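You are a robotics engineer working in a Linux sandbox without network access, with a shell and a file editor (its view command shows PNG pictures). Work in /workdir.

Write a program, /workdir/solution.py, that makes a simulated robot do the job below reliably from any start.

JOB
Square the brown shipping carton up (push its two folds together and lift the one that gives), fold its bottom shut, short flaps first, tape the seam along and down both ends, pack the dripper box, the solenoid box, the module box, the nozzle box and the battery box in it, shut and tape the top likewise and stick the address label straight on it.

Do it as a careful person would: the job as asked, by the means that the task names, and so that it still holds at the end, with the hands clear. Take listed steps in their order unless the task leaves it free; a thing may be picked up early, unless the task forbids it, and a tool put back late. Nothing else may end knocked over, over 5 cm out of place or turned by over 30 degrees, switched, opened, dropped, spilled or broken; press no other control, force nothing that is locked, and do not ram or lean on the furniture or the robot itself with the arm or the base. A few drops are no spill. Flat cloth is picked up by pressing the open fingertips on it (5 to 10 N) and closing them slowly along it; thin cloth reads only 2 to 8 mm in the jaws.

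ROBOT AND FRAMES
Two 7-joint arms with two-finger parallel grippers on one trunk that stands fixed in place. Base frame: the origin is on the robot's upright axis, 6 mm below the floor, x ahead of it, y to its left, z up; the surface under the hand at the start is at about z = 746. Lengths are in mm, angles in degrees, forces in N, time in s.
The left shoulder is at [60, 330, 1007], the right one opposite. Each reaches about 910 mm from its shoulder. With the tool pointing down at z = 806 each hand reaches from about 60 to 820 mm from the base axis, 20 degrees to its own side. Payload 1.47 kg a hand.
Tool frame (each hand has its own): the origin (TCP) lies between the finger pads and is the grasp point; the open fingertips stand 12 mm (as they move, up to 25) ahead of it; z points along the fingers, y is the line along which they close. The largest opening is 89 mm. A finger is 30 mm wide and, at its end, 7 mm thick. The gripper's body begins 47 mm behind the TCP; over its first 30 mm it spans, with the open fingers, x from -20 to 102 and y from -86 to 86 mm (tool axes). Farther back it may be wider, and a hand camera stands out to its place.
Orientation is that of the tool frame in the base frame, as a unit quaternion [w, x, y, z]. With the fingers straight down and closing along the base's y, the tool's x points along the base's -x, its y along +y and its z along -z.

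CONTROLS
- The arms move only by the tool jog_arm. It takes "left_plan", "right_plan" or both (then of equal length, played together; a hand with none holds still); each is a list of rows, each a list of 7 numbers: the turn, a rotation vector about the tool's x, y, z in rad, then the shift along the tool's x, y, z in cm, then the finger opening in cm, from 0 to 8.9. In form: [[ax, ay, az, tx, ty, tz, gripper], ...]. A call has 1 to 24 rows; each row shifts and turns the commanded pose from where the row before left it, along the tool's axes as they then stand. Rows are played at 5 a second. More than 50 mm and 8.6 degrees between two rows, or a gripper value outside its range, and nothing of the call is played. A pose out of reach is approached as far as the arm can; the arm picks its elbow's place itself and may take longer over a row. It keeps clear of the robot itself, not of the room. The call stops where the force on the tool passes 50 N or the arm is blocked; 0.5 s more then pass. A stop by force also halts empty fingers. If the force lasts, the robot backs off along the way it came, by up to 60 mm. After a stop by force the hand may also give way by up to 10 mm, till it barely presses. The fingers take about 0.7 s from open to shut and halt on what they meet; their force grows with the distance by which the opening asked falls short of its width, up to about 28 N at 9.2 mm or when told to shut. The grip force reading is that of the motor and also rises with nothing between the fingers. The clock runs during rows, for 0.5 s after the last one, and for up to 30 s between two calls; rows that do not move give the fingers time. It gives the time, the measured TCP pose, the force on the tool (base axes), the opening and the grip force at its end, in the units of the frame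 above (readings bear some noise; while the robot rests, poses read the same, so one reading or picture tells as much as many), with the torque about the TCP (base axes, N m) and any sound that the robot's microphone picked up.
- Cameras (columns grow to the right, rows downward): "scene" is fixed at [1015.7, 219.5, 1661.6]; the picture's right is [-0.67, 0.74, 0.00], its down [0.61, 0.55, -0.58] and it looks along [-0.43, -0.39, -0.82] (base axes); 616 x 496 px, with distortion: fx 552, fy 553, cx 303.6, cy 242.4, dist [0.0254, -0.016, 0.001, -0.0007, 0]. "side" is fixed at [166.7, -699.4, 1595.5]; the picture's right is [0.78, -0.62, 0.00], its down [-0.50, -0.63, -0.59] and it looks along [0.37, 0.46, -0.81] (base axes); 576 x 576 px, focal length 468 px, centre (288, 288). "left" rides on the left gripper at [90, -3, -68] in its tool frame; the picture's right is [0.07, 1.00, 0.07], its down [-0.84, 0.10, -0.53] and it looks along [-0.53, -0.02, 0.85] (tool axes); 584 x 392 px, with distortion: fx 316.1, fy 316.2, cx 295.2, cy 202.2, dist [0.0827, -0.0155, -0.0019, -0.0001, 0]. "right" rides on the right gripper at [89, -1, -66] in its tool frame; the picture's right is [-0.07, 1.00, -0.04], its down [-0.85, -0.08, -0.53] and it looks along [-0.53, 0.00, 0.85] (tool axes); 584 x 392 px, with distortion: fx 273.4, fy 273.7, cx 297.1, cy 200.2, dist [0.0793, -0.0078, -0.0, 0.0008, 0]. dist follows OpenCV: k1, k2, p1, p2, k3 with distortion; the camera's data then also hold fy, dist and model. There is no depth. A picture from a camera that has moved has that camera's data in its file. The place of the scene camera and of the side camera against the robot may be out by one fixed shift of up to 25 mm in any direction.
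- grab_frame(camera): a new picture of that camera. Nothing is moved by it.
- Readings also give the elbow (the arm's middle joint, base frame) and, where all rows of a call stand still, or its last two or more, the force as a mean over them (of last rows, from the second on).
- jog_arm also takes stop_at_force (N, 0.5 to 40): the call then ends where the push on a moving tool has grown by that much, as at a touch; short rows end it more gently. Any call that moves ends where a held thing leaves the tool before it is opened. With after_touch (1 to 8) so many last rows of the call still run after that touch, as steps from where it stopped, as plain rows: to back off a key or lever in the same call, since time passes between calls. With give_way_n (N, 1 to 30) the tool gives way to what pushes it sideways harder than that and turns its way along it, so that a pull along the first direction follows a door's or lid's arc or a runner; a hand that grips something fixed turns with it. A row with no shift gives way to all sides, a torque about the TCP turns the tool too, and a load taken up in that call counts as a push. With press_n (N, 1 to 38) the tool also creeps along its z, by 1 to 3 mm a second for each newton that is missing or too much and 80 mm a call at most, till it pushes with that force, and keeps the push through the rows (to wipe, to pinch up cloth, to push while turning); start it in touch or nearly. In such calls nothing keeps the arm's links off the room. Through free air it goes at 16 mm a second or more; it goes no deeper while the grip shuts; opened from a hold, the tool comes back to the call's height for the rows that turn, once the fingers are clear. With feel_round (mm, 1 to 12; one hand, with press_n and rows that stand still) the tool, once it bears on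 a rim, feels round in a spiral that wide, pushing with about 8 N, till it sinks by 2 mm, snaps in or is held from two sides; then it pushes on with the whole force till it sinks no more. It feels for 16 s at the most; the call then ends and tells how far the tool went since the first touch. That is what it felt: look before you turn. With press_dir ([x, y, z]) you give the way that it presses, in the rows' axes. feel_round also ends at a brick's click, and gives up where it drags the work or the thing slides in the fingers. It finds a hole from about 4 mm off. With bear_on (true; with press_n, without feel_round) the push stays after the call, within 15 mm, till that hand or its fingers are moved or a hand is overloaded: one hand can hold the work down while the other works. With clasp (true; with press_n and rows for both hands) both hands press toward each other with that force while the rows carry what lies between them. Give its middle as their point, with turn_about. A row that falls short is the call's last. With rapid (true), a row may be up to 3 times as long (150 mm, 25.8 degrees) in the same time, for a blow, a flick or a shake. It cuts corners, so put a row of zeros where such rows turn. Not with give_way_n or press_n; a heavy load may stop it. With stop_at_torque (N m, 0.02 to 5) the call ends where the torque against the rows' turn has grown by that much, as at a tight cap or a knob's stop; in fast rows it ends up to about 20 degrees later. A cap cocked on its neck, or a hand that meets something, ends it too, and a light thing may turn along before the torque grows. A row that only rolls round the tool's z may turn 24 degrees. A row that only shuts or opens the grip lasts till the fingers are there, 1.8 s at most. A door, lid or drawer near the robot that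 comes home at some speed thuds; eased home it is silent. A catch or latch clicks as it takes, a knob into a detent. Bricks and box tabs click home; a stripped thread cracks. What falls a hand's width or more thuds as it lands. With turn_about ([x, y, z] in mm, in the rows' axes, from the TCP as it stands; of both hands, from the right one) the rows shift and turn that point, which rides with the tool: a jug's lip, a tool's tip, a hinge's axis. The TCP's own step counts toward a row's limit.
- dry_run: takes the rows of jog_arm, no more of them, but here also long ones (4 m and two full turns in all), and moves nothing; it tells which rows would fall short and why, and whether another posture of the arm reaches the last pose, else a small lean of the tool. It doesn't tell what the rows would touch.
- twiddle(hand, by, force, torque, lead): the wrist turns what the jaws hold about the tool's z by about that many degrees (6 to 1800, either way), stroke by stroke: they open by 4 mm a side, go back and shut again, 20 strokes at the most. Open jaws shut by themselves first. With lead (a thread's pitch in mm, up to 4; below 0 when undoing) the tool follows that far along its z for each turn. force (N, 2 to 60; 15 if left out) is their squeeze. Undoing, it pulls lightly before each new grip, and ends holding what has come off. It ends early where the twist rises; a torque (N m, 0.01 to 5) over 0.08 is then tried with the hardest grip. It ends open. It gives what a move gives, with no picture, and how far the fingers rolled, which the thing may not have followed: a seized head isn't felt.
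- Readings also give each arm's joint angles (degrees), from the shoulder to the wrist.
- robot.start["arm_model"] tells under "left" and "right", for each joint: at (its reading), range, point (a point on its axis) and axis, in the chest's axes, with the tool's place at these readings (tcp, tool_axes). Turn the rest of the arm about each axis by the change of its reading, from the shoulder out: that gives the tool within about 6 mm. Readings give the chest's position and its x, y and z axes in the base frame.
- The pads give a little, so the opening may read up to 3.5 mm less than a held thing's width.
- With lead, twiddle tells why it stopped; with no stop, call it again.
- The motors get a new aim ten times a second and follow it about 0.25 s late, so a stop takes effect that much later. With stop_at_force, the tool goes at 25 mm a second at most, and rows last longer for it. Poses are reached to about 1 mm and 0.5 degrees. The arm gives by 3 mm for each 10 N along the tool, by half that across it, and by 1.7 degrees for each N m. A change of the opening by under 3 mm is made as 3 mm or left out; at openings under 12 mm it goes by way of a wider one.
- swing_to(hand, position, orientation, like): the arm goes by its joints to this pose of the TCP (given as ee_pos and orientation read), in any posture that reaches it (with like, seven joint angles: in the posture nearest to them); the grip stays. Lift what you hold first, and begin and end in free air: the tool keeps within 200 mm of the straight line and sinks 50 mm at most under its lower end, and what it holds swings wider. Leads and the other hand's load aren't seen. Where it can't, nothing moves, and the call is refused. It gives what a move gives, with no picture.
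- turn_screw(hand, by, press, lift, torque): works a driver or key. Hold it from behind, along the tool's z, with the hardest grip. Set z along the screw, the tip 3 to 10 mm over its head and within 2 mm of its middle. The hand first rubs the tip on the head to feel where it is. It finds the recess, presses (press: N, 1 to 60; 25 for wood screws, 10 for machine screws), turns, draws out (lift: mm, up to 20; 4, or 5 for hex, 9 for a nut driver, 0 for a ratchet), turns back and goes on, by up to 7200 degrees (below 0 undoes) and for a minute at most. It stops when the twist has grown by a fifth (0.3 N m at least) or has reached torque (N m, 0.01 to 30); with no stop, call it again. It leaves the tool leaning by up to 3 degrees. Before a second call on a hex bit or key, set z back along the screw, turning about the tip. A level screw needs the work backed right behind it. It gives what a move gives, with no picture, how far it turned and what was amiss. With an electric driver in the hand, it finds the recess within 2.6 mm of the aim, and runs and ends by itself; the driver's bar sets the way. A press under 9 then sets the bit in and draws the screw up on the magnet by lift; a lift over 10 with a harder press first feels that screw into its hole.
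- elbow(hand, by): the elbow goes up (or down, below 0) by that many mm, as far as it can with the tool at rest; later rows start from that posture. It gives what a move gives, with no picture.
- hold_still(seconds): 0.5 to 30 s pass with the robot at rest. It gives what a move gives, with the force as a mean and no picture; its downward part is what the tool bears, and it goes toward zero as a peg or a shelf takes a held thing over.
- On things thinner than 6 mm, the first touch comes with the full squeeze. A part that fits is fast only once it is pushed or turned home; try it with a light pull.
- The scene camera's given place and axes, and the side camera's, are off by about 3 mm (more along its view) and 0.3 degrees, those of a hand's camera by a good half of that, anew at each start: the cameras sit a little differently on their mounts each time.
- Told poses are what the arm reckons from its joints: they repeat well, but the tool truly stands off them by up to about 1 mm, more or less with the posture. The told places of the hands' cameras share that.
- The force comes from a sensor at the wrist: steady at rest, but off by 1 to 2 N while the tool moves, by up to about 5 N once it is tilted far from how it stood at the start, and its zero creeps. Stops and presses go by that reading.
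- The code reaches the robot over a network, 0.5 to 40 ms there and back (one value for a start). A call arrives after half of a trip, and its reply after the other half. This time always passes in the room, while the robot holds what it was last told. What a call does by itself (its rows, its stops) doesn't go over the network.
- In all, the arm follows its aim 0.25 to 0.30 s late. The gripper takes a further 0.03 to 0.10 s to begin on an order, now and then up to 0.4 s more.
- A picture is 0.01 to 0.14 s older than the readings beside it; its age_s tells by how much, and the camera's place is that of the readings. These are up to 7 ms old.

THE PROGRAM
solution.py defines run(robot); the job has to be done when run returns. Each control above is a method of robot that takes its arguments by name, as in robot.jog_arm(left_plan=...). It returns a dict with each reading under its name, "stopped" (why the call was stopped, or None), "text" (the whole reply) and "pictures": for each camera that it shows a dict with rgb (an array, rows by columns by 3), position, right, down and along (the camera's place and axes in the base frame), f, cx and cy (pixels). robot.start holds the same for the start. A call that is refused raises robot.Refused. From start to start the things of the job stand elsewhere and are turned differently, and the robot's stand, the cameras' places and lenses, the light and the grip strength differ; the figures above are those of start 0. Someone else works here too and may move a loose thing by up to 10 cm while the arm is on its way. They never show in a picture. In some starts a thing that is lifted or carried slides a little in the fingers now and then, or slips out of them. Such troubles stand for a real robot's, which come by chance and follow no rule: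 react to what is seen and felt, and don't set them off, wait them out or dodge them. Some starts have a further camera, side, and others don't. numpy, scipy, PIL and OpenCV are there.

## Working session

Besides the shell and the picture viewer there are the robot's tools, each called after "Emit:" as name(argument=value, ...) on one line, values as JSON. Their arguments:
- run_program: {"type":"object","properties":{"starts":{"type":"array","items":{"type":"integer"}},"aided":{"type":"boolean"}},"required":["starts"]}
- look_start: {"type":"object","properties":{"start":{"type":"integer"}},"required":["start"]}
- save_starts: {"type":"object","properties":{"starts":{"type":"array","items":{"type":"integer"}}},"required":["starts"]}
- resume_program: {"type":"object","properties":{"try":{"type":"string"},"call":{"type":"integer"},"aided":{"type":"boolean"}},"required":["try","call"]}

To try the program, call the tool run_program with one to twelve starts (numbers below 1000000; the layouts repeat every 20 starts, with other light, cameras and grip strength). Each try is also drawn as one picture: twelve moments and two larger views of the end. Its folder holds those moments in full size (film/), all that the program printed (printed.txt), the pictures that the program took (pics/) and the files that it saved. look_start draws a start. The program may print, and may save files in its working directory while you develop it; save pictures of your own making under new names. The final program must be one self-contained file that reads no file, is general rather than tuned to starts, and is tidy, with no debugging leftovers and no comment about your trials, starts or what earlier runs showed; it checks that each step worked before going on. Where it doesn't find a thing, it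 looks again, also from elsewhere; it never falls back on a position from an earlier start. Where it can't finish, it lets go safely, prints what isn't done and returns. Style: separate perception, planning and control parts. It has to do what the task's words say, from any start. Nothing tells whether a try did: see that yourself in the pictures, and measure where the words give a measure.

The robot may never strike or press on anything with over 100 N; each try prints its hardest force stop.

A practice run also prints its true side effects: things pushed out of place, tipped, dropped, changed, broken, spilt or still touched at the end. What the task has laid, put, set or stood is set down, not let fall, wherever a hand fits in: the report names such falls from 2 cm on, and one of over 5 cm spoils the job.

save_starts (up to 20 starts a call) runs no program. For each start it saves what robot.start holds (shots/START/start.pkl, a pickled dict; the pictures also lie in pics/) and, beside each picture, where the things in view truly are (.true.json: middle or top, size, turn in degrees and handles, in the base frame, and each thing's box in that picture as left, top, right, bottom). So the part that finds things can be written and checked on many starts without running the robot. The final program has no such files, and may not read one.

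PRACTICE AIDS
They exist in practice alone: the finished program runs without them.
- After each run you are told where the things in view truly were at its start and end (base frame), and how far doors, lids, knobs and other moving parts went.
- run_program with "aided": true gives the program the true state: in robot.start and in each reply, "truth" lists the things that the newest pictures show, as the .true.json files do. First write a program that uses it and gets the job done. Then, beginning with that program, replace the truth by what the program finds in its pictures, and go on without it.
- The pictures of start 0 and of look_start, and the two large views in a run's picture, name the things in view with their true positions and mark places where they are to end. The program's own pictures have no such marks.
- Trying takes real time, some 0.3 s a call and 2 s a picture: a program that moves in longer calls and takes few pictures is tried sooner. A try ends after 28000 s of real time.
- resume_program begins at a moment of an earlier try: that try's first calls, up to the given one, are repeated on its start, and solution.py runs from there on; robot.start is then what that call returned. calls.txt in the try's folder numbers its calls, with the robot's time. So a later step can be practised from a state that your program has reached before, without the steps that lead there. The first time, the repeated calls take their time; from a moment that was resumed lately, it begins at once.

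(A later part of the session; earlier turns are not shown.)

```bash
cd /workdir && cat parts/60_job.py | head -420
```

```text
# ======================================================================================
# THE JOB
# ======================================================================================

class Job:
    """The steps of the job. Each looks first, acts, and checks what came of it."""

    def __init__(self, hands):
        self.hands, self.scene = hands, Scene(hands.planner)
        self.lookout = Lookout(hands, self.scene)
        self.unloaded, self.gun_home = {}, None
        self.upright = set()        # the hands whose flap has not been bent yet
        self.missed_at = []         # the places where a thing was not seen between the fingers

    def steps(self):
        return [("survey the bench", partial(self.insist, self.lookout.survey)), ("square the carton", self.square),
                ("stand the carton up", self.stand_up), ("fold the bottom shut", partial(self.fold, 120, 3)),
                ("tape the bottom", self.tape), ("turn the carton over", self.turn_over),
                *[(f"pack the {name} box", partial(self.pack, name)) for name in BOX_SIZES],
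                ("fold the top shut", partial(self.fold, 104, 9)), ("tape the top", self.tape),
                ("stick the label on", self.stick_label)]

    def clear_hands(self, hands=(LEFT, RIGHT)):
        for hand in hands:
            self.hands.withdraw(hand, self.scene.level + 270)

    def insist(self, action, mend=None, hands=(LEFT, RIGHT), tries=3):
        """Do something; if it fails, take the hands clear, mend what has to be mended, and begin it anew."""
        for _ in range(tries - 1):
            try:
                return action()
            except Failed as trouble:
                print(f"trying again: {trouble}")
                self.clear_hands(hands)
                if mend:
                    mend()
        return action()

    def set_down(self, hand, pose, touch=3, early=30):
        """Lower a held thing to a pose, or till it stands a little `early`, and let go of it."""
        hands = self.hands
        if not hands.move({hand: shifted(pose, -Z * 14)}, step=10, touch=touch) or hands.pose(hand).p[2] > pose.p[2] + early:
            raise Failed(f"the {hands.loads[hand].name} does not come to stand where it should")
        hands.unload(hand)
        hands.grip(hand, pose.g)

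    def put_on_bench(self, hand, pose, touch=3):
        self.hands.reach(hand, [from_above(pose)], NEAR_THINGS)
        self.set_down(hand, pose, touch, 90)
        self.hands.move({hand: from_above(pose)[0]})

    def put_back(self, hand):
        name, source, grasp = self.hands.loads[hand]
        home = self.gun_home if name == "gun" else source
        self.put_on_bench(hand, source.relative_to(grasp).carrier(home.centre, home.R, max(grasp.g + 10, 56)), 7)

    def let_go(self):
        """Put back whatever is still held, and take the hands clear."""
        self.clear_hands()
        for hand in list(self.hands.loads):
            with contextlib.suppress(Failed):
                self.put_back(hand)

    def press_along(self, paths, force, travel, step):
        """Bear down at the start of paths, given by hand, and keep that depth along them."""
        hands = self.hands
        for hand in paths:
            hands.bear(hand, -Z, force, self.unloaded[hand], travel)
        hands.move({hand: [shifted(pose, hands.aim[hand].p - path[0].p) for pose in path[1:]]
                    for hand, path in paths.items()}, step=step)

    def tare(self, *hands):
        self.unloaded.update({hand: self.hands.force(hand) for hand in hands})

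    def check_clasp(self, carton):
        if min((self.hands.force(hand) - self.unloaded[hand]) @ carton.R[:, 0] * OUTWARD[hand] for hand in OTHER) < 3.5:
            raise Failed("the hands have no hold of the carton")

    def check_there(self, name, thing, seen):
        """Fail if a thing is not seen between the fingers. If it is then found at the same place, it was only hidden by glare."""
        if not seen and all(norm(thing.centre - place) > 8 for place in self.missed_at):
            self.missed_at.append(thing.centre)
            raise Failed(f"the {name} is not seen between the fingers")

    # ---- erecting and turning the carton ----

    def put_aside(self, name):
        box = self.lookout.box(name)
        self.move_box(name, box, [(99, LEFT, (0, 0))], box.centre + Y * 330)

    def make_room_for(self, plan, wanted):
        """The choice that a plan makes. As long as its margin is scant, boxes are first moved out of the way."""
        rated = plan()
        for name in self.scene.boxes_in_the_way():
            if rated[0] < 10:
                with contextlib.suppress(Failed):
                    self.insist(partial(self.put_aside, name), self.let_go)
                self.let_go()
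                rated = plan()
        return chosen([rated], wanted)

    def drag(self, flat):
        (reach, slide, leave), goal = self.make_room_for(partial(self.scene.dragging, flat), "room to square the carton")
        self.hands.approach_both(whole([reach, slide, leave]), NEAR_THINGS)
        self.hands.play(reach)
        self.tare(LEFT, RIGHT)
        self.press_along(slide.paths, 8, 20, slide.step)
        self.hands.play(leave)
        self.scene.obstacles["carton"] = goal
        self.hands.park(LEFT)

    def open_up(self):
        hands, scene = self.hands, self.scene
        for drags_left in (3, 2, 1, 0):
            flat = self.lookout.flat_carton()
            margin, plan = scene.squaring(flat)
            if margin > 2 * drags_left:
                break
            if not drags_left:
                raise Failed("the carton does not come to lie where it can be squared")
            self.drag(flat)
        stages, tube = plan
        hands.approach_both(whole(stages), NEAR_THINGS)
        if hands.play(*stages[:2]):
            raise Failed("a finger has met something beside the fold")
        self.tare(LEFT, RIGHT)
        hands.play(stages[2])
        self.check_clasp(flat)
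        hands.play(*stages[3:-1])
        hands.wait(14)
        hands.play(stages[-1])
        scene.note_carton(tube)
        if abs(self.lookout.carton(LEFT, "tube")[1]) > 14:
            raise Failed("the carton does not stay square")

    def square(self):
        self.insist(self.open_up)

    def tip(self, goal, turn):
        hands, start = self.hands, self.scene.carton
        stages = chosen([self.scene.tipping(start, goal, turn)], "room to clasp the carton")
        reach, squeeze, carry, lower, land, release, leave = stages
        hands.approach_both(whole(stages), NEAR_THINGS)
        if hands.play(reach):
            raise Failed("a hand has met something beside the carton")
        self.tare(LEFT, RIGHT)
        hands.play(squeeze)
        self.check_clasp(start)
        hands.play(carry)
        self.check_clasp(goal)
        hands.play(lower, land)
        hands.move({hand: shifted(hands.aim[hand], goal.R[:, 0] * OUTWARD[hand] * 6) for hand in OTHER}, step=3)
        hands.play(release, leave)
        self.scene.note_carton(goal)

    def tip_through(self, places, turn, look):
        """Tip the carton through some states, each given with its place. If it gets away, go on from where it has tumbled to."""
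        states = list(places)
        ahead, goal = states[1:], places[states[-1]]

        def action():
            while ahead:
                self.tip(places[ahead[0]], turn)
                look(ahead.pop(0))

        def mend():
            ahead[:] = states[states.index(self.lookout.tumbled(places)) + 1:]

        self.insist(action, mend, tries=4)
        if max(map(norm, self.scene.carton.corners() - goal.corners())) > 50:
            with contextlib.suppress(Failed):
                self.tip(goal, 0)
            self.clear_hands()
            look(states[-1])

    def stand_up(self):
        place = self.make_room_for(self.scene.standing_place, "place to work on the carton")
        self.tip_through({"tube": self.scene.carton, "open": place}, 90, partial(self.lookout.carton, RIGHT))

    def turn_over(self):
        def look(state):
            if state == "open":
                self.hands.park(RIGHT)
            self.lookout.carton(LEFT, state)

        lying, upright, turn = self.make_room_for(self.scene.turning, "room to turn the carton over")
        on_side = "mouth away" if turn < 0 else "mouth near"
        self.tip_through({"bottom up": self.scene.carton, on_side: lying, "open": upright}, turn, look)

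    # ---- shutting and taping ----

    def lead_flaps(self, paths):
        """From above, lead flaps along paths, given by hand; bear down on the edges of those that stand upright."""
        hands, first = self.hands, 2
        self.tare(*paths)
        hands.move({hand: path[1] for hand, path in paths.items()}, step=8)
        if self.upright & paths.keys():
            self.press_along({hand: path[1:6] for hand, path in paths.items()}, 12, 7, 9)
            self.upright, first = self.upright - paths.keys(), 6
        hands.move({hand: path[first:] for hand, path in paths.items()}, step=9)

    def fold_short(self, crease_angle, crease_time):
        hands, flaps = self.hands, Flaps(self.scene.carton)
        paths = {hand: flaps.short(hand, crease_angle) for hand in OTHER}
        hands.approach_both(paths, NEAR_CARTON)
        self.lead_flaps(paths)
        hands.wait(crease_time)
        hands.move({hand: flaps.off_short(hand, crease_angle) for hand in OTHER})

    def fold_long(self):
        """Fold the long flaps over the short ones. The left hand is left holding them."""
        hands, flaps, touched = self.hands, Flaps(self.scene.carton), (*NEAR_CARTON, LEFT, RIGHT)
        hands.approach(LEFT, [flaps.left_path()], touched, self.scene.taping(flaps.carton)[1])
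        over, high, low, down = (flaps.across_short(above) for above in (135, 60, 15, -7))
        hands.approach(RIGHT, [[over, down, over] + flaps.near()], touched, hands.bulk(LEFT, flaps.far()))
        upright = LEFT in self.upright
        if upright:
            hands.move({RIGHT: shifted(down, Z * 65)})
            hands.move({RIGHT: down}, step=10)
        self.lead_flaps({LEFT: flaps.far()[:-3]})
        if upright:
            hands.move({RIGHT: [low, high, over]}, step=25)
        hands.move({LEFT: flaps.far()[-3:]}, step=9)
        hands.bear(LEFT, -Z, 12, self.unloaded[LEFT], 20)

        hands.move({RIGHT: flaps.near()[0]})
        self.lead_flaps({RIGHT: flaps.near()})
        hands.bear(RIGHT, -Z, 10, self.unloaded[RIGHT], 14)
        hands.move({LEFT: flaps.to_seam()}, step=15)
        hands.bear(LEFT, -Z, 13, self.unloaded[LEFT], 22)
        hands.shift(RIGHT, Z * 70 + flaps.u * 40)
        self.scene.note_carton(flaps.carton, shut=True)
        self.lookout.carton(RIGHT, "shut", "taped")

    def find_rim(self):
        if self.upright:
            with contextlib.suppress(Failed):
                self.lookout.carton(RIGHT, "open")

    def fold(self, crease_angle, crease_time):
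        for action in (partial(self.fold_short, crease_angle, crease_time), self.fold_long):
            self.upright = set(OTHER)
            self.insist(action, self.find_rim)

    def lead_gun(self, spots, away):
        """Lead the gun under a fingertip through some spots, or till it falls away from under it."""
        hands, paths = self.hands, list(fingertip_paths(spots, unit(away)))
        _, *path, clear = paths[hands.approach(RIGHT, paths, ("gun",))]
        self.tare(RIGHT)
        hands.move({RIGHT: shifted(path[0], Z * 5)}, step=10)
        hands.bear(RIGHT, -Z, 7, self.unloaded[RIGHT], 18)
        with contextlib.suppress(Failed):
            self.roll_along(path, force=7)
        hands.move({RIGHT: clear})

    def lay_gun_anew(self, gun):
        hands, hoists = self.hands, list(gun_hoists(gun))
        paths = [path + gun_landings(self.gun_home, side)[-1] for side, path in hoists] + [path for _, path in hoists]
        side, (_, grasp, *lift) = hoists[hands.approach(RIGHT, paths, ("gun", "bench")) % len(hoists)]
        self.grip_gun(grasp)
        hands.grip(RIGHT, hands.width(RIGHT) - 3.2)
        hands.load(RIGHT, "gun", gun_balls(gun_hanging(side)))
        hands.move({RIGHT: lift}, step=14)
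        landings = gun_landings(self.gun_home, side) + gun_landings(gun, -side * np.sign(gun.R[2, 2]))
        _, *descent, rest = landings[hands.approach(RIGHT, landings, ("bench",))]
        hands.move({RIGHT: descent}, step=7)
        hands.move({RIGHT: rest}, step=10, touch=11)
        hands.unload(RIGHT)
        self.scene.obstacles["gun"] = self.gun_home
        hands.grip(RIGHT, grasp.g)
        hands.shift(RIGHT, Z * 100, step=20)

    def right_gun(self, gun):
        """Tip a standing gun over, draw a far one nearer, and lay any other down anew; if there is no room for that, slide it home."""
        away = at_height(gun.centre - self.hands.planner.arms[RIGHT].shoulder, 0)
        if abs(gun.R[2, 2]) < 0.5:
            self.lead_gun(gun_tipping(gun, self.lookout.hub_side(gun)), away)
        elif norm(away) > 650:
            self.lead_gun(gun_sliding(gun, unit(away) * 585 - away), away)
        else:
            try:
                self.lay_gun_anew(gun)
            except NoWay:
                if RIGHT in self.hands.loads:
                    raise
                self.lead_gun(gun_sliding(gun, at_height(self.gun_home.centre - gun.centre, 0)), away)

    def approach_gun(self):
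        """Bring the hand over the gun; returns the gun and the grasp. If a fall has left it lying badly, that is mended first."""
        for _ in range(4):
            gun = self.lookout.gun()
            if gun.R[2, 2] < -0.5:
                grasps = gun_grasps(gun)
                with contextlib.suppress(NoWay):
                    return gun, grasps[self.hands.approach(RIGHT, [from_above(pose) for pose in grasps], ("gun", "bench"))]
            if not self.gun_home:
                break
            self.right_gun(gun)
        raise Failed("the tape gun does not lie so that it can be taken")

    def grip_gun(self, grasp, gun=None):
        """Go down to a grasp and close on the handle; if the gun is given, look first whether it is still there."""
        hands = self.hands
        if hands.move({RIGHT: grasp}, step=10, touch=8):
            raise Failed("the fingers have come down on the tape gun")
        if gun:
            self.check_there("tape gun", gun, norm(gun_offset(hands.look(RIGHT), gun)) < 14)
        if not 12 < hands.grip(RIGHT, 0) < 32:
            hands.grip(RIGHT, grasp.g)
            raise Failed("the fingers have missed the tape gun")

    def take_gun(self):
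        hands, (gun, grasp) = self.hands, self.approach_gun()
        self.grip_gun(grasp, gun)
        hands.load(RIGHT, "gun", gun_balls(gun_as_held()))
        self.gun_home = self.gun_home or gun
        hands.shift(RIGHT, Z * 12, step=3)
        hands.shift(RIGHT, Z * 100, step=25)

    def present_gun(self):
        """Bring the gun to the start of its run, and return that run for the gun as it sits in the fingers."""
        hands, carton, held = self.hands, self.scene.carton, gun_as_held()
        if RIGHT not in hands.loads:
            self.take_gun()
        hands.approach(RIGHT, [TapeRun(carton, held).path()], (*NEAR_CARTON, LEFT), hands.bulk(LEFT, [Flaps(carton).on_corner(0)]))
        _, gun, grasp = hands.loads[RIGHT]
        held, play = gun.relative_to(grasp), GUN_REST - math.degrees(math.acos(-grasp.R[2, 2]))
        along, _, droop = gun_offset(hands.look(RIGHT), held.carried_by(hands.pose(RIGHT)))
        if abs(along) > 14 or droop > play + 8:
            self.put_back(RIGHT)
            raise Failed("the tape gun has slid in the fingers")
        return TapeRun(carton, drooped(held, along, 0, (droop + play) / 2))

    def return_gun(self):
        if RIGHT in self.hands.loads:
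            self.put_back(RIGHT)
        gun = self.lookout.gun()
        if self.gun_home and (norm(gun.centre - self.gun_home.centre) > 30 or angle_between(gun.R, self.gun_home.R) > 18):
            self.take_gun()
            raise Failed("the tape gun is not back in its place")
        self.gun_home = None

    def tidy_gun(self):
        """Put the gun back. If it is out of the hand but cannot be brought to its place, the job can still go on."""
        try:
            self.insist(self.return_gun, tries=4)
        except Failed as trouble:
            if RIGHT in self.hands.loads:
                raise
            print(f"not done: put the tape gun back ({trouble})")
            self.clear_hands()

    def roll_along(self, path, push=-Z, force=8.5):
        """Lead the right hand along a path under a firm push, which is mended before each stretch."""
        hands = self.hands
        for before, pose in zip(path, path[1:]):
            hands.bear(RIGHT, push, force, self.unloaded[RIGHT], 12)
            hands.move({RIGHT: shifted(pose, hands.aim[RIGHT].p - before.p)}, step=7)

    def lay_tape(self):
        hands, flaps = self.hands, Flaps(self.scene.carton)
        way = self.insist(self.present_gun, hands=[RIGHT], tries=4)
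        hands.bear(LEFT, -Z, 20, self.unloaded[LEFT], 16)

        hands.move({RIGHT: way.lead_in()}, step=25)
        self.tare(RIGHT)
        hands.bear(RIGHT, way.ahead, 6.5, self.unloaded[RIGHT], 32)
        self.roll_along(way.climb(), way.ahead, 6.5)
        hands.move({RIGHT: way.onto_lid(way.place(hands.aim[RIGHT])[0])}, step=6)
        self.roll_along(way.first_half())

        hands.move({LEFT: flaps.to_corner()}, step=18)
        hands.bear(LEFT, -Z, 20, self.unloaded[LEFT], 26)
        self.roll_along(way.second_half())
        hands.move({RIGHT: way.round_edge(way.place(hands.aim[RIGHT])[1])}, step=7)
        self.tare(RIGHT)
        hands.bear(RIGHT, -way.ahead, 7, self.unloaded[RIGHT], 32)
        self.roll_along(way.descent(), -way.ahead, 7.5)
        hands.move({RIGHT: way.cut()}, step=20)
        hands.move({LEFT: flaps.on_corner(90)})

        self.tidy_gun()
        if not self.lookout.tape_holds():
            raise Failed("the tape does not lie along the seam and down both ends")

    def hold_shut_again(self):
        """Prepare for a new strip of tape, unless the gun is gone."""
        self.tidy_gun()
        self.lookout.gun()
        self.insist(self.fold_long)

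    def tape(self):
        self.insist(self.lay_tape, self.hold_shut_again, tries=4)

    # ---- packing ----

    def lift_box(self, name, hand, grasp):
        hands, box = self.hands, self.scene.obstacles[name]
        hands.reach(hand, [from_above(grasp)], NEAR_THINGS)
        hands.move({hand: shifted(grasp, Z * 50)})
        if hands.move({hand: grasp}, step=10, touch=6):
            raise Failed(f"the fingers have come down on something at the {name} box")
        self.check_there(f"{name} box", box, box_lies_at(hands.look(hand), name, box, self.scene.things(name)))
        held = box.relative_to(grasp)
        if not hands.grip_gently(hand, 2 * np.abs(held.R[1]) @ held.half):
            hands.grip(hand, grasp.g)
            raise Failed(f"the fingers have missed the {name} box")
        hands.load(hand, name, np.array([[*held.at(side * held.half[0] / 2, 0, 0), 34] for side in (-1, 1)]))
        hands.shift(hand, Z * 10, step=5)
        hands.shift(hand, Z * 100, step=30)

    def move_box(self, name, box, holds, near):
        hand, grasp, pose = self.scene.relay(name, box, holds, near)
        self.lift_box(name, hand, grasp)
        self.put_on_bench(hand, pose)

    def take_box(self, name):
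        """Lift a box with a grip that suits packing; one that lies awkwardly is first moved to a better place."""
        scene = self.scene
```

```bash
cd /workdir && sed -n '420,700p' parts/60_job.py; cat parts/70_run.py
```

```text
        scene = self.scene
        box = self.lookout.box(name)
        holds = scene.packing_holds(box)
        if first_good(scene.packing_grips(name, box, holds), 10)[0] < 3:
            self.move_box(name, box, holds, scene.carton.at(-250, -40, 0))
            box = self.lookout.box(name)
        self.lift_box(name, *chosen(scene.packing_grips(name, box, holds), f"way to take the {name} box", 10))

    def bring_in(self, name):
        """Set a box into the carton, unless it has been seen in it."""
        hands, scene = self.hands, self.scene
        if name not in scene.packed and not hands.loads:
            self.take_box(name)
        for hand, (_, box, grasp) in list(hands.loads.items()):
            overhead, pose = chosen([scene.setting(hand, box.relative_to(grasp))], f"room for the {name} box in the carton")
            hands.reach(hand, [[overhead, pose]], NEAR_CARTON)
            self.set_down(hand, pose)
            hands.shift(hand, Z * 42, step=10)
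            hands.move({hand: overhead})
            self.lookout.packed(hand, [name])

    def review_packing(self, name):
        """Look whether a box has slipped into the carton, and how the others lie.

        One that is still held has not come to stand, and is given more room. It would hide the others, so it is put back first.
        """
        hands, scene = self.hands, self.scene
        if hands.loads:
            scene.spare += 2.5
            self.let_go()
        if not hands.loads:
            nearest = min(OTHER, key=lambda hand: norm(hands.pose(hand).p - scene.carton.centre))
            with contextlib.suppress(Failed):
                self.lookout.packed(nearest, [*scene.packed, name])

    def pack(self, name):
        self.scene.spare = 0
        self.insist(partial(self.bring_in, name), partial(self.review_packing, name), tries=7)
        del self.scene.obstacles[name]

    # ---- labelling ----

    def take_label(self):
        hands, label = self.hands, self.lookout.label()
        back = -label.R[:, 0]
        paths = ranked(self.scene.label_paths(self.scene.carton))
        _, before, grasp = paths[hands.reach(LEFT, paths, NEAR_LABEL)]
        hands.move({LEFT: before})
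        if hands.move({LEFT: grasp}, step=10, touch=6):
            hands.move({LEFT: before})
            raise Failed("the fingers have met the label feeder")
        hands.grip(LEFT, 0)
        hands.load(LEFT, "label", np.array([(x, 0, z, 32) for x in (-25, 25) for z in (45, 95)]))
        hands.shift(LEFT, (back + Z) * 30, step=4)
        hands.shift(LEFT, back * 20 + Z * 90, step=15)
        if share([hands.look(LEFT)], "white", Block(label.at(10, 0, 0), label.R, vec(30, 40, 0)).points(8)) > 0.4:
            hands.unload(LEFT)
            raise Failed("the label has stayed on the feeder")

    def press_label(self, way, along, across=0):
        self.hands.move({RIGHT: [shifted(self.hands.aim[RIGHT], Z * 12), way.pressing(along, across, 12), way.pressing(along, across)]}, step=15)
        self.hands.bear(RIGHT, -Z, 9, self.unloaded[RIGHT], 12)

    def stick_label(self):
        hands, scene = self.hands, self.scene
        self.insist(self.take_label, hands=[LEFT])
        flip = np.sign(hands.loads[LEFT].grasp.R[2, 1])
        ways = [Labelling(scene.carton, side, flip) for side in (-1, 1)]
        way = ways[hands.reach(LEFT, [way.path() for way in ways], NEAR_CARTON)]
        hands.approach(RIGHT, [[way.pressing(120, 0, 70), way.pressing(38), way.pressing(-38)]],
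                       (*NEAR_CARTON, LEFT), hands.bulk(LEFT, way.laying()))
        self.tare(RIGHT)
        hands.move({LEFT: way.laying()}, step=8)
        self.press_label(way, 38)
        self.press_label(way, 10)
        hands.unload(LEFT)
        hands.move({LEFT: way.leaving()}, step=8)
        for along, across in ((-38, 0), (-38, 30), (0, 30), (38, 30), (38, -30), (0, -30), (-38, -30)):
            self.press_label(way, along, across)
        hands.shift(RIGHT, Z * 90)
        if not label_lies_at(self.lookout.picture(RIGHT, way.place.centre, 280), way.place):
            raise Failed("the label does not lie straight on the carton")



def run(robot):
    job = Job(Hands(robot))
    steps = job.steps()
    for index, (_, step) in enumerate(steps):
        try:
            step()
        except (Failed, robot.Refused) as trouble:
            job.let_go()
            print(f"gave up: {trouble}")
            print("not done: " + "; ".join(name for name, _ in steps[index:]))
            return
    job.clear_hands()
    print("the carton is packed, taped and labelled")
```

```bash
cd /workdir && cat parts/55_lookout.py; cat b; cat parts/../dev/x15* 2>/dev/null | head -40; ls
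```

```text
BENCH_UNDER_SHOULDERS = 267     # a first guess, good to some cm; the height is then felt
WALL_GAP = 51                   # from the bench's left end to the wall
SURVEY_SPOTS = ((RIGHT, 510, -530), (RIGHT, 480, -220), (LEFT, 350, 60), (LEFT, 490, 210))
FURTHER_SPOTS = ((LEFT, 340, 250), (RIGHT, 350, -90), (RIGHT, 640, -350), (LEFT, 640, 100), (RIGHT, 400, -620), (LEFT, 480, 320),
                 (RIGHT, 540, -760), (RIGHT, 670, -590), (RIGHT, 330, -790), (RIGHT, 320, -420), (LEFT, 690, -110), (LEFT, 670, 290))


class Lookout:
    """Takes the hands' cameras to the things, and keeps the scene up to date."""

    def __init__(self, hands, scene):
        self.hands, self.scene = hands, scene

    def picture(self, hand, target, reach, slant=0.0, bias=np.zeros(3)):
        """A picture of a point from above, slanting away from the shoulder at least as much as asked."""
        away = unit(at_height(target - self.hands.planner.arms[hand].shoulder, 0))
        self.hands.approach(hand, [[pose] for more in (0, 0.25, 0.6)
                                   for pose in viewing_poses(target, reach, away * (slant + more) + bias - Z, self.hands.aim[hand])])
        return self.hands.look(hand)

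    def pictures(self, hand, target, reach, slant=0.0, bias=np.zeros(3)):
        """One picture of a point, then further ones from elsewhere for as long as they are wanted."""
        for farther, aside in ((0, 0 * X), (60, 0.3 * Y), (60, -0.3 * Y), (130, 0.25 * X)):
            with contextlib.suppress(NoWay):
                yield self.picture(hand, target, reach + farther, slant, bias + aside)

    def overviews(self, spots):
        for hand, x, y in spots:
            with contextlib.suppress(NoWay):
                yield self.picture(hand, vec(x, y, self.scene.level), 470, bias=X * (x - 390) / 650)

    # ---- the whole bench ----

    def note_all(self, views):
        """Find all things in some views; returns the names of those that are not to be seen."""
        scene, level = self.scene, self.scene.level
        bench = scene.bench = find_bench(views, level)
        learn_bench_tone(views, bench)
        label, gun = find_label(views, bench), find_gun(views, level)
        found = {"carton": find_flat_carton(views, level), "gun": gun, "leaflet": find_leaflet(views, bench),
                 "label": label, "feeder": label and feeder_under(label),
                 **{name: find_box(views, name, level, [gun] if gun else []) for name in BOX_SIZES}}
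        scene.obstacles.update({name: block for name, block in found.items() if block},
                               bench=bench._replace(half=bench.half + (10, 300, 0)),
                               wall=spanning((-3000, 3000), (bench.half[1] + WALL_GAP, 3000), (0, 3000), bench.centre, bench.R),
                               back=spanning((bench.half[0], 3000), (-3000, 3000), (0, 3000), bench.centre, bench.R))
        return [name for name, block in found.items() if not block]

    def feel_level(self, views):
        """The height of the bench, by a touch on a bare spot of it."""
        hands = self.hands
        for spot in free_spots(self.scene.bench, self.scene.things(), vec(500, -100, 0), 45)[:120:4]:
            hand, patch = LEFT if spot[1] > 0 else RIGHT, Block(spot, np.eye(3), vec(30, 30, 0)).points(6)
            if norm(spot - hands.planner.arms[hand].shoulder) > 720 or share(views, "wood", patch) < 0.97:
                continue
            poses = [tip_pose(spot, R) for R in upright_turns(hands.aim[hand])]
            try:
                pose = poses[hands.approach(hand, [from_above(pose, 120) for pose in poses], ("bench",))]
            except NoWay:
                continue
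            hands.move({hand: shifted(pose, Z * 35)})
            touched = hands.move({hand: shifted(pose, -Z * 35)}, step=2, touch=3)
            level = hands.pose(hand).p[2] - tip_reach(0)
            hands.shift(hand, Z * 120)
            if touched:
                return level
        raise Failed("the height of the bench cannot be felt")

    def find_wall(self, views):
        """The wall stands just past the bench's left end. The left arm keeps still till that is found."""
        level = self.scene.level
        further = self.pictures(RIGHT, vec(480, 420, level), 620, 1.0)
        while not (end := bench_end(views, level)) and (view := next(further, None)):
            views.append(view)
        if not end:
            raise Failed("the end of the bench is not to be seen")
        return spanning((end.distance + WALL_GAP - 10, 3000), (-3000, 3000), (0, 3000), R=rot(Z, end.yaw))

    def survey(self):
        hands, scene = self.hands, self.scene
        level = scene.level = hands.planner.arms[LEFT].shoulder[2] - BENCH_UNDER_SHOULDERS
        scene.obstacles.update(bench=spanning((0, 3000), (-3000, 3000), (0, level + 110)),
                               back=spanning((620, 3000), (-3000, 3000), (0, level + 300)))
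        views = [hands.look(hand) for hand in OTHER]
        scene.obstacles["wall"] = self.find_wall(views)
        views += self.overviews(SURVEY_SPOTS)
        self.note_all(views)
        scene.level = self.feel_level(views)
        further = self.overviews(FURTHER_SPOTS)
        while (missing := self.note_all(views)) and (view := next(further, None)):
            views.append(view)
        if set(missing) - {"leaflet"}:
            raise Failed("not to be seen: " + ", ".join(missing))

    # ---- single things ----

    def locate(self, name, find, free_hands, reach=320):
        """Look closely at a thing where it was last seen; if it is gone, look around for it."""
        def close_look(target):
            hand = min(free_hands, key=lambda hand: norm(target - self.hands.planner.arms[hand].shoulder) + 150 * OUTWARD[hand])
            if OTHER[hand] in free_hands and norm((self.hands.pose(OTHER[hand]).p - target)[:2]) < 200:
                hand = OTHER[hand]
            return next(filter(None, map(find, self.pictures(hand, target, reach))), None)

        target = self.scene.obstacles[name].centre
        spots = [spot for spot in SURVEY_SPOTS + FURTHER_SPOTS if spot[0] in free_hands]
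        spots.sort(key=lambda spot: norm(target[:2] - spot[1:]))
        thing = close_look(target) or next(filter(None, map(find, self.overviews(spots))), None)
        if not thing:
            raise Failed(f"the {name} is not to be seen")
        if norm(thing.centre - target) > 70:
            thing = close_look(thing.centre) or thing
        self.scene.obstacles[name] = thing
        return thing

    def flat_carton(self):
        return self.locate("carton", lambda view: find_flat_carton([view], self.scene.level), [RIGHT], 430)

    def gun(self):
        def find(view):
            return next(filter(None, (find_gun([view], self.scene.level, rest) for rest in GUN_RESTS)), None)

        return self.locate("gun", find, [RIGHT], 340)

    def hub_side(self, gun):
        """The way that a standing gun's red hub faces. On the other side the plate hides half of it."""
        side = np.sign(gun.R[:, 2] @ (self.hands.planner.arms[RIGHT].shoulder - gun.centre))
        facing, ring = side * gun.R[:, 2], gun.outward(GUN_ROLL + circle(24) + side * 26 * Z)
        view = self.picture(RIGHT, ring.mean(0), 280, bias=-0.6 * facing)
        return facing if share([view], "red", ring) > 0.75 else -facing

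    def label(self):
        label = self.locate("label", lambda view: find_label([view], self.scene.bench), [LEFT], 280)
        self.scene.obstacles["feeder"] = feeder_under(label)
        return label

    def box(self, name):
        """Glare can wash out a box's colour, so it is fitted to two pictures from different sides."""
        views = []

        def find(view):
            view.cover([self.scene.obstacles["carton"]])
            views.append(view)
            return len(views) > 1 and find_box(views[-2:], name, self.scene.level, [self.scene.obstacles["gun"]])

        return self.locate(name, find, list(OTHER))

    def carton(self, hand, *states):
        """Find the erect carton anew, in one of some states; returns the picture and the angle by which the walls are askew."""
        scene, bulk = self.scene, self.scene.obstacles["carton"]
        if "tube" in states:
            views = self.pictures(hand, bulk.at(-40, 0, bulk.half[2]), 340, bias=bulk.R[:, 0] * 0.65)
        else:
            views = self.pictures(hand, bulk.at(0, 0, bulk.half[2]), 300, 0.22)
        for view in views:
            if found := find_carton(view, states, scene.carton):
                scene.note_carton(found[0], states[-1] in ("taped", "bottom up"))
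                return view, found[1]
        raise Failed(f"the carton is not to be seen as it should be now ({states[0]})")

    def tumbled(self, places):
        """Search widely for a carton that has got away. `places` tell its height in each state; returns the state it is in."""
        scene, last = self.scene, self.scene.carton
        for view in self.pictures(LEFT, at_height(last.centre, scene.level + 2 * SIDE), 400, 0.22):
            fits = {state: fit_carton(view, state, carton_at(last.centre, place.centre[2], last.yaw), 228, 32)
                    for state, place in places.items()}
            for state in sorted((state for state in fits if fits[state][0] > 0.5), key=lambda state: -fits[state][0]):
                scene.note_carton(fits[state][1][0], state == "bottom up")
                with contextlib.suppress(Failed):
                    self.carton(LEFT, state)
                    return state
        raise Failed("the carton is not to be seen")

    def packed(self, hand, names):
        """Look into the carton and note where some boxes lie in it, on its floor or on one another."""
        scene, names = self.scene, list(names)
        first = self.carton(hand, "open")[0]
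        floor, gun = scene.carton.centre[2] + Packing.FLOOR, [scene.obstacles["gun"]]
        for view in itertools.chain([first], self.pictures(hand, scene.carton.centre, 400)):
            for name in list(names):
                box = find_box([view], name, floor, gun)
                if box and scene.in_carton(box):
                    under = scene.box_under(name, box)
                    scene.packed[name] = under and find_box([view], name, under.top, gun) or box
                    names.remove(name)
            if not names:
                return
        raise Failed(f"the {names[0]} box is not to be seen in the carton")

    def tape_holds(self):
        """Whether the flaps stay shut, with tape along the seam and down both ends."""
        view = self.carton(LEFT, "taped")[0]
        carton = self.scene.carton
        u, n = carton.R[:, 0], carton.R[:, 1]
        checks = [shows_tape(view, (carton.at(-102, 0, LID), carton.at(102, 0, LID)), n)]
        for hand, side in OUTWARD.items():
            tab = carton.at(side * END, 0, LID - 12), carton.at(side * END, 0, LID - 45)
            with contextlib.suppress(NoWay):
                checks.append(shows_tape(self.picture(hand, tab[0], 260, bias=-side * u * 0.7), tab, n))
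        return all(checks)

#!/bin/bash
# [UNTIL=word] ./b "devfile ..." [try call]...   (several pairs: the one that matches robot.start is taken)
D=$1; shift; L=""; while [ $# -gt 1 ]; do L="$L('$1', $2), "; shift 2; done
( cat parts/*.py; echo "RESUMES = [$L]; RESUME = ('', 0); UNTIL = '$UNTIL'"; cat parts_dev/dev.py parts_dev/main.py; for f in $D; do cat parts_dev/$f.py; done ) > solution.py; python3 -m py_compile solution.py
__pycache__
b
cover.py
dg.py
ed.py
ends.py
final_v1.py
final_v2.py
final_v3.py
final_v4.py
final_v5.py
final_v6.py
final_v7.py
final_v8.py
hist.py
inhand.py
lib.py
lp.py
m
mk
mkscenes.py
mkscenes2.py
mkscenes3.py
mock.py
mont.py
ortho.py
ov.py
p
parts
parts_dev
pics
plan_view.py
probe.py
raw.py
recs.py
runs
scenes
shots
solution.py
src
st.py
start0
sv.py
svset.py
t_508.py
t_508b.py
t_521.py
t_across.py
t_all.py
t_arm.py
t_att.py
t_bench.py
t_carton.py
t_close.py
t_col.py
t_droop.py
t_edge.py
t_edge2.py
t_false.py
t_gap.py
t_gun.py
t_hang.py
t_held.py
t_high.py
t_hoist.py
t_hollow.py
t_leaf.py
t_over.py
t_pack.py
t_pairs.py
t_room.py
t_side.py
t_survey.py
t_tape.py
t_tone.py
t_wall.py
t_wide.py
tablen.py
tabs.py
tapes.py
tforce.py
tr
tr.py
ttip.py
twall.py
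unused.py
v
```

```bash
cd /workdir && cat parts_dev/x15.py parts_dev/main.py && UNTIL=battery ./b x15 && echo built
```

```text
_sd = Job.set_down; _once = set()
def _set_down(s, hand, pose, touch=3, early=30):
    name = s.hands.loads[hand].name
    if early == 30 and name in ('solenoid', 'nozzle', 'battery') and name not in _once:
        _once.add(name); s.hands.move({hand: shifted(pose, Z * 90)}, step=10, touch=3)
        raise Failed(f'TEST set-down of the {name} broken off')
    return _sd(s, hand, pose, touch, early)
Job.set_down = _set_down
def start_job(b):
    j = Job(b); j.done = []
    if b.jobstate: j.__dict__.update(b.jobstate[0]); j.scene.__dict__.update(b.jobstate[1])
    b.job = j; return j
def main(b):
    j = start_job(b)
    for name, step in j.steps():
        if name in j.done: continue
        try: step()
        except Failed:
            print('EXC', ' > '.join(f'{f.name}:{f.lineno}' for f in traceback.extract_tb(sys.exc_info()[2])[1:]), repr(sys.exc_info()[1])[:300], f'#{b.n}')
            if not MOCK: j.let_go()
            return
        j.done.append(name); print(f"== #{b.n} cpu{time.process_time():.0f} {name}" if MOCK else f"#{b.n} {name.replace(' the', '').replace('pack ', '')[:4]};", end='\n' if MOCK else ' ')
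        if UNTIL and UNTIL in name: return
    j.clear_hands()
_chosen = chosen
def chosen(rated, wanted, enough=14):
    t = time.process_time(); m, c = first_good(rated, enough); bl = [x for x in ([c] if isinstance(c, Block) else c or []) if isinstance(x, Block)]
    if m < 9 or bl and (MOCK or m < 14) or 'hold' in wanted: print('  chose', wanted[:14], round(m), bl and (bl[-1].centre[:2].round().tolist(), round(bl[-1].yaw)) or '')
    return _chosen([(m, c)], wanted)
_fc, _f1, _q = find_carton, fit_carton, []
def fit_carton(*a):
    r = _f1(*a); _q.append(r[0]); return r
def find_carton(view, states, guess):
    _q.clear(); state = states[0]; r = _fc(view, states, guess); d = r and ((r[0].centre - guess.centre) @ guess.R)[:2]
    if not r or max(_q[:len(states)]) < .70 or norm(d) > (20 if state == 'tube' else 10) or abs(r[1]) > (8 if state == 'tube' else 3): print('  fit', state, np.round(_q, 2).tolist(), d, r and np.array([r[0].yaw - guess.yaw, r[1]]))
    return r
_fg = gun_offset
def gun_offset(view, gun):
    r = _fg(view, gun)
    if norm(r) > 8: print('  gun', r)
    return r
_un = Hands.unload; _ld = Hands.load
def _inhand(s, hand, name):
    t = s.T.get({'gun': 'red tape gun', 'label': 'address label'}.get(name, name + ' box'))
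    return t and name in BOX_SIZES and [(vec(*t['centre']) - s.pose(hand).p) @ s.pose(hand).R]
def _load(s, hand, name, balls): _ld(s, hand, name, balls); s.S['in'] = _inhand(s, hand, name)
def _unload(s, hand):
    a, c = s.S.get('in'), _inhand(s, hand, s.loads[hand].name)
    if a and c and norm(a[0] - c[0]) > 3 and not MOCK: print(f'  #{s.n} slid', c[0] - a[0])
    _un(s, hand)
Hands.load, Hands.unload = _load, _unload
import builtins
_said = {}
def print(*a, **k):
    key = re.sub(r'[^a-zA-Z]', '', ' '.join(map(str, a))); _said[key] = _said.get(key, 0) + 1
    if MOCK or _said[key] <= 2 or k: builtins.print(*a, **k)
built
```

Emit:
run_program(starts=[508,522], aided=true)

```text
start 508: the program ran to its end; ended at 886 s after 536 calls; force stops 0; side effects: none; picture: runs/111_start508/film.png
truly, at the start (base frame, mm): brown shipping carton middle [402.0, -223.0, 744.0], turned -90.0 degrees; dripper box middle [397.0, -36.0, 762.0], turned -75.0 degrees; brown shipping carton inside top [362.0, -223.0, 836.0], turned -90.0 degrees; solenoid box middle [263.0, 177.0, 764.0], turned -81.0 degrees; module box middle [379.0, 106.0, 759.0], turned 105.0 degrees; nozzle box middle [462.0, 29.0, 757.0], turned 81.0 degrees; battery box middle [359.0, 256.0, 753.0], turned -169.0 degrees; address label middle [620.0, 95.0, 818.0], turned -100.0 degrees; label feeder middle [646.0, 91.0, 780.0], turned -100.0 degrees; brown shipping carton back wall middle [401.0, -403.0, 754.0], turned to 178.0 degrees (shut 90.0, open 0.0); brown shipping carton left wall middle [402.0, -203.0, 751.0], turned to 2.0 degrees (shut 90.0, open 0.0); brown shipping carton left top flap middle [489.0, -203.0, 751.0], turned to 0.0 degrees (shut 90.0, open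 0.0); brown shipping carton back top flap middle [492.0, -403.0, 754.0], turned to 0.0 degrees (shut 90.0, open 0.0); brown shipping carton front top flap middle [493.0, -223.0, 744.0], turned to 0.0 degrees (shut 90.0, open 0.0); brown shipping carton left bottom flap middle [314.0, -202.0, 751.0], turned to 0.0 degrees (shut 90.0, open 0.0); brown shipping carton back bottom flap middle [310.0, -402.0, 754.0], turned to 0.0 degrees (shut 90.0, open 0.0)
truly, at the end (base frame, mm): brown shipping carton middle [542.0, -226.0, 790.0], turned -79.0 degrees; dripper box middle [485.0, -175.0, 770.0], turned 98.0 degrees; brown shipping carton inside top [452.0, -243.0, 750.0], turned -79.0 degrees; solenoid box middle [519.0, -290.0, 772.0], turned -79.0 degrees; module box middle [429.0, -289.0, 767.0], turned 97.0 degrees; nozzle box middle [414.0, -211.0, 765.0], turned 103.0 degrees; battery box middle [491.0, -181.0, 800.0], turned 99.0 degrees; address label middle [620.0, 95.0, 818.0], turned -100.0 degrees; brown shipping carton left top flap middle [431.0, -134.0, 877.0], turned to 1.4 degrees (shut 90.0, open 0.0); brown shipping carton back top flap middle [363.0, -259.0, 881.0], turned to 1.1 degrees (shut 90.0, open 0.0); brown shipping carton front top flap middle [543.0, -226.0, 881.0], turned to -0.2 degrees (shut 90.0, open 0.0); brown shipping carton right top flap middle [473.0, -352.0, 877.0], turned to 0.0 degrees (shut 90.0, open 0.0); brown shipping carton left wall middle [431.0, -133.0, 790.0], turned to 90.1 degrees (shut 90.0, open 0.0); brown shipping carton back wall middle [362.0, -259.0, 790.0], turned to 89.9 degrees (shut 90.0, open 0.0); brown shipping carton left bottom flap middle [440.0, -178.0, 748.0], turned to 89.9 degrees (shut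 90.0, open 0.0); brown shipping carton right wall middle [473.0, -352.0, 790.0], turned to 90.1 degrees (shut 90.0, open 0.0)
truly, parts that move: brown shipping carton back wall turns from 90 (shut) to 0 (open) degrees: 178 at the start, 45 to 178 on the way, 89.9 at the end; brown shipping carton left wall turns from 90 (shut) to 0 (open) degrees: 2 at the start, 2 to 135 on the way, 90.1 at the end; brown shipping carton left top flap turns from 90 (shut) to 0 (open) degrees: 0 at the start, 0 to 1.4 on the way, 1.4 at the end; brown shipping carton back top flap turns from 90 (shut) to 0 (open) degrees: 0 at the start, 0 to 3.2 on the way, 1.1 at the end; brown shipping carton front top flap turns from 90 (shut) to 0 (open) degrees: 0 at the start, -0.2 to 0.9 on the way, -0.2 at the end; brown shipping carton left bottom flap turns from 90 (shut) to 0 (open) degrees: 0 at the start, 0 to 115.7 on the way, 89.9 at the end; brown shipping carton back bottom flap turns from 90 (shut) to 0 (open) degrees: 0 at the start, -1.3 to 90.3 on the way, 90.1 at the end; brown shipping carton front bottom flap turns from 90 (shut) to 0 (open) degrees: 0 at the start, 0 to 90.3 on the way, 90.1 at the end
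#14 surv; #30 squa; #49 stan; #91 fold;   gun [-1.  -0.3  8.7]
#158 {'heard': 'snap'}
#178 tape; #222 turn; #252 drip; trying again: TEST set-down of the solenoid broken off
#322 sole; trying again: the module box is not seen between the fingers
#365 {'stopped': 'stopped in row 9 (right hand): the held thing left the tool; the commanded pose is now the measured one', 'heard': 'thud'}
  #365 slid [ 32.2  23.6 223.4]
trying again: the module has slipped out of the fingers
#410 modu; trying again: TEST set-down of the nozzle broken off
#472 nozz; trying again: TEST set-down of the battery broken off
#536 batt; #536 end, real 917s cpu 75s

start 522: the program ran to its end; ended at 850 s after 510 calls; force stops 0; side effects: none; picture: runs/111_start522/film.png
truly, at the start (base frame, mm): brown shipping carton middle [443.0, -189.0, 732.0], turned -88.0 degrees; dripper box middle [364.0, 100.0, 750.0], turned -92.0 degrees; brown shipping carton inside top [403.0, -190.0, 824.0], turned -88.0 degrees; solenoid box middle [390.0, 282.0, 752.0], turned 84.0 degrees; module box middle [434.0, 75.0, 747.0], turned 68.0 degrees; nozzle box middle [558.0, 97.0, 745.0], turned -40.0 degrees; battery box middle [467.0, 176.0, 741.0], turned 158.0 degrees; address label middle [687.0, 145.0, 806.0], turned -102.0 degrees; brown shipping carton left wall middle [442.0, -169.0, 739.0], turned to 2.0 degrees (shut 90.0, open 0.0); brown shipping carton left bottom flap middle [354.0, -172.0, 739.0], turned to 0.0 degrees (shut 90.0, open 0.0); brown shipping carton front bottom flap middle [351.0, -193.0, 732.0], turned to 0.0 degrees (shut 90.0, open 0.0); brown shipping carton left top flap middle [529.0, -165.0, 739.0], turned to 0.0 degrees (shut 90.0, open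 0.0); label feeder middle [712.0, 140.0, 768.0], turned -102.0 degrees; brown shipping carton front top flap middle [534.0, -185.0, 732.0], turned to 0.0 degrees (shut 90.0, open 0.0); brown shipping carton back wall middle [450.0, -369.0, 742.0], turned to 178.0 degrees (shut 90.0, open 0.0); brown shipping carton back bottom flap middle [359.0, -372.0, 742.0], turned to 0.0 degrees (shut 90.0, open 0.0)
truly, at the end (base frame, mm): brown shipping carton middle [575.0, -188.0, 778.0], turned -85.0 degrees; dripper box middle [523.0, -132.0, 757.0], turned 92.0 degrees; brown shipping carton inside top [483.0, -196.0, 738.0], turned -85.0 degrees; solenoid box middle [542.0, -253.0, 759.0], turned 95.0 degrees; module box middle [439.0, -262.0, 754.0], turned 95.0 degrees; nozzle box middle [449.0, -181.0, 752.0], turned 96.0 degrees; battery box middle [527.0, -138.0, 788.0], turned -86.0 degrees; address label middle [687.0, 145.0, 806.0], turned -102.0 degrees; brown shipping carton left top flap middle [473.0, -85.0, 865.0], turned to 0.7 degrees (shut 90.0, open 0.0); brown shipping carton back top flap middle [392.0, -204.0, 869.0], turned to 1.1 degrees (shut 90.0, open 0.0); brown shipping carton right top flap middle [493.0, -307.0, 865.0], turned to 0.1 degrees (shut 90.0, open 0.0); brown shipping carton front top flap middle [574.0, -188.0, 869.0], turned to 0.4 degrees (shut 90.0, open 0.0); brown shipping carton left wall middle [473.0, -84.0, 778.0], turned to 90.1 degrees (shut 90.0, open 0.0); brown shipping carton back wall middle [391.0, -204.0, 778.0], turned to 89.9 degrees (shut 90.0, open 0.0); brown shipping carton right wall middle [493.0, -307.0, 778.0], turned to 90.1 degrees (shut 90.0, open 0.0); brown shipping carton left bottom flap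 middle [477.0, -130.0, 736.0], turned to 89.9 degrees (shut 90.0, open 0.0)
truly, parts that move: brown shipping carton left wall turns from 90 (shut) to 0 (open) degrees: 2 at the start, 2 to 135 on the way, 90.1 at the end; brown shipping carton left bottom flap turns from 90 (shut) to 0 (open) degrees: 0 at the start, 0 to 116.7 on the way, 89.9 at the end; brown shipping carton front bottom flap turns from 90 (shut) to 0 (open) degrees: 0 at the start, 0 to 90.3 on the way, 90.1 at the end; brown shipping carton left top flap turns from 90 (shut) to 0 (open) degrees: 0 at the start, 0 to 0.7 on the way, 0.7 at the end; brown shipping carton front top flap turns from 90 (shut) to 0 (open) degrees: 0 at the start, 0 to 1.2 on the way, 0.4 at the end; brown shipping carton back wall turns from 90 (shut) to 0 (open) degrees: 178 at the start, 45 to 178 on the way, 89.9 at the end; brown shipping carton back bottom flap turns from 90 (shut) to 0 (open) degrees: 0 at the start, -0.6 to 90.3 on the way, 90.1 at the end; brown shipping carton right wall turns from 90 (shut) to 0 (open) degrees: 2 at the start, 2 to 135 on the way, 90.1 at the end
#17 surv; #36 squa; #52 stan; #93 fold; #155 {'heard': 'snap'}
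#174 tape; #214 turn; #242 drip; #257 {'stopped': 'stopped in row 4 (left hand): the held thing left the tool; the commanded pose is now the measured one'}
  #257 slid [ 14.5   5.6 109. ]
trying again: the solenoid has slipped out of the fingers
trying again: TEST set-down of the solenoid broken off
#339 sole; #362 modu; trying again: TEST set-down of the nozzle broken off
#433 nozz; trying again: TEST set-down of the battery broken off
#510 batt; #510 end, real 879s cpu 68s
```

```bash
cd /workdir && cat parts/*.py > solution.py && cp solution.py final_v9.py && python3 -m py_compile solution.py
```

```text
(no output)
```

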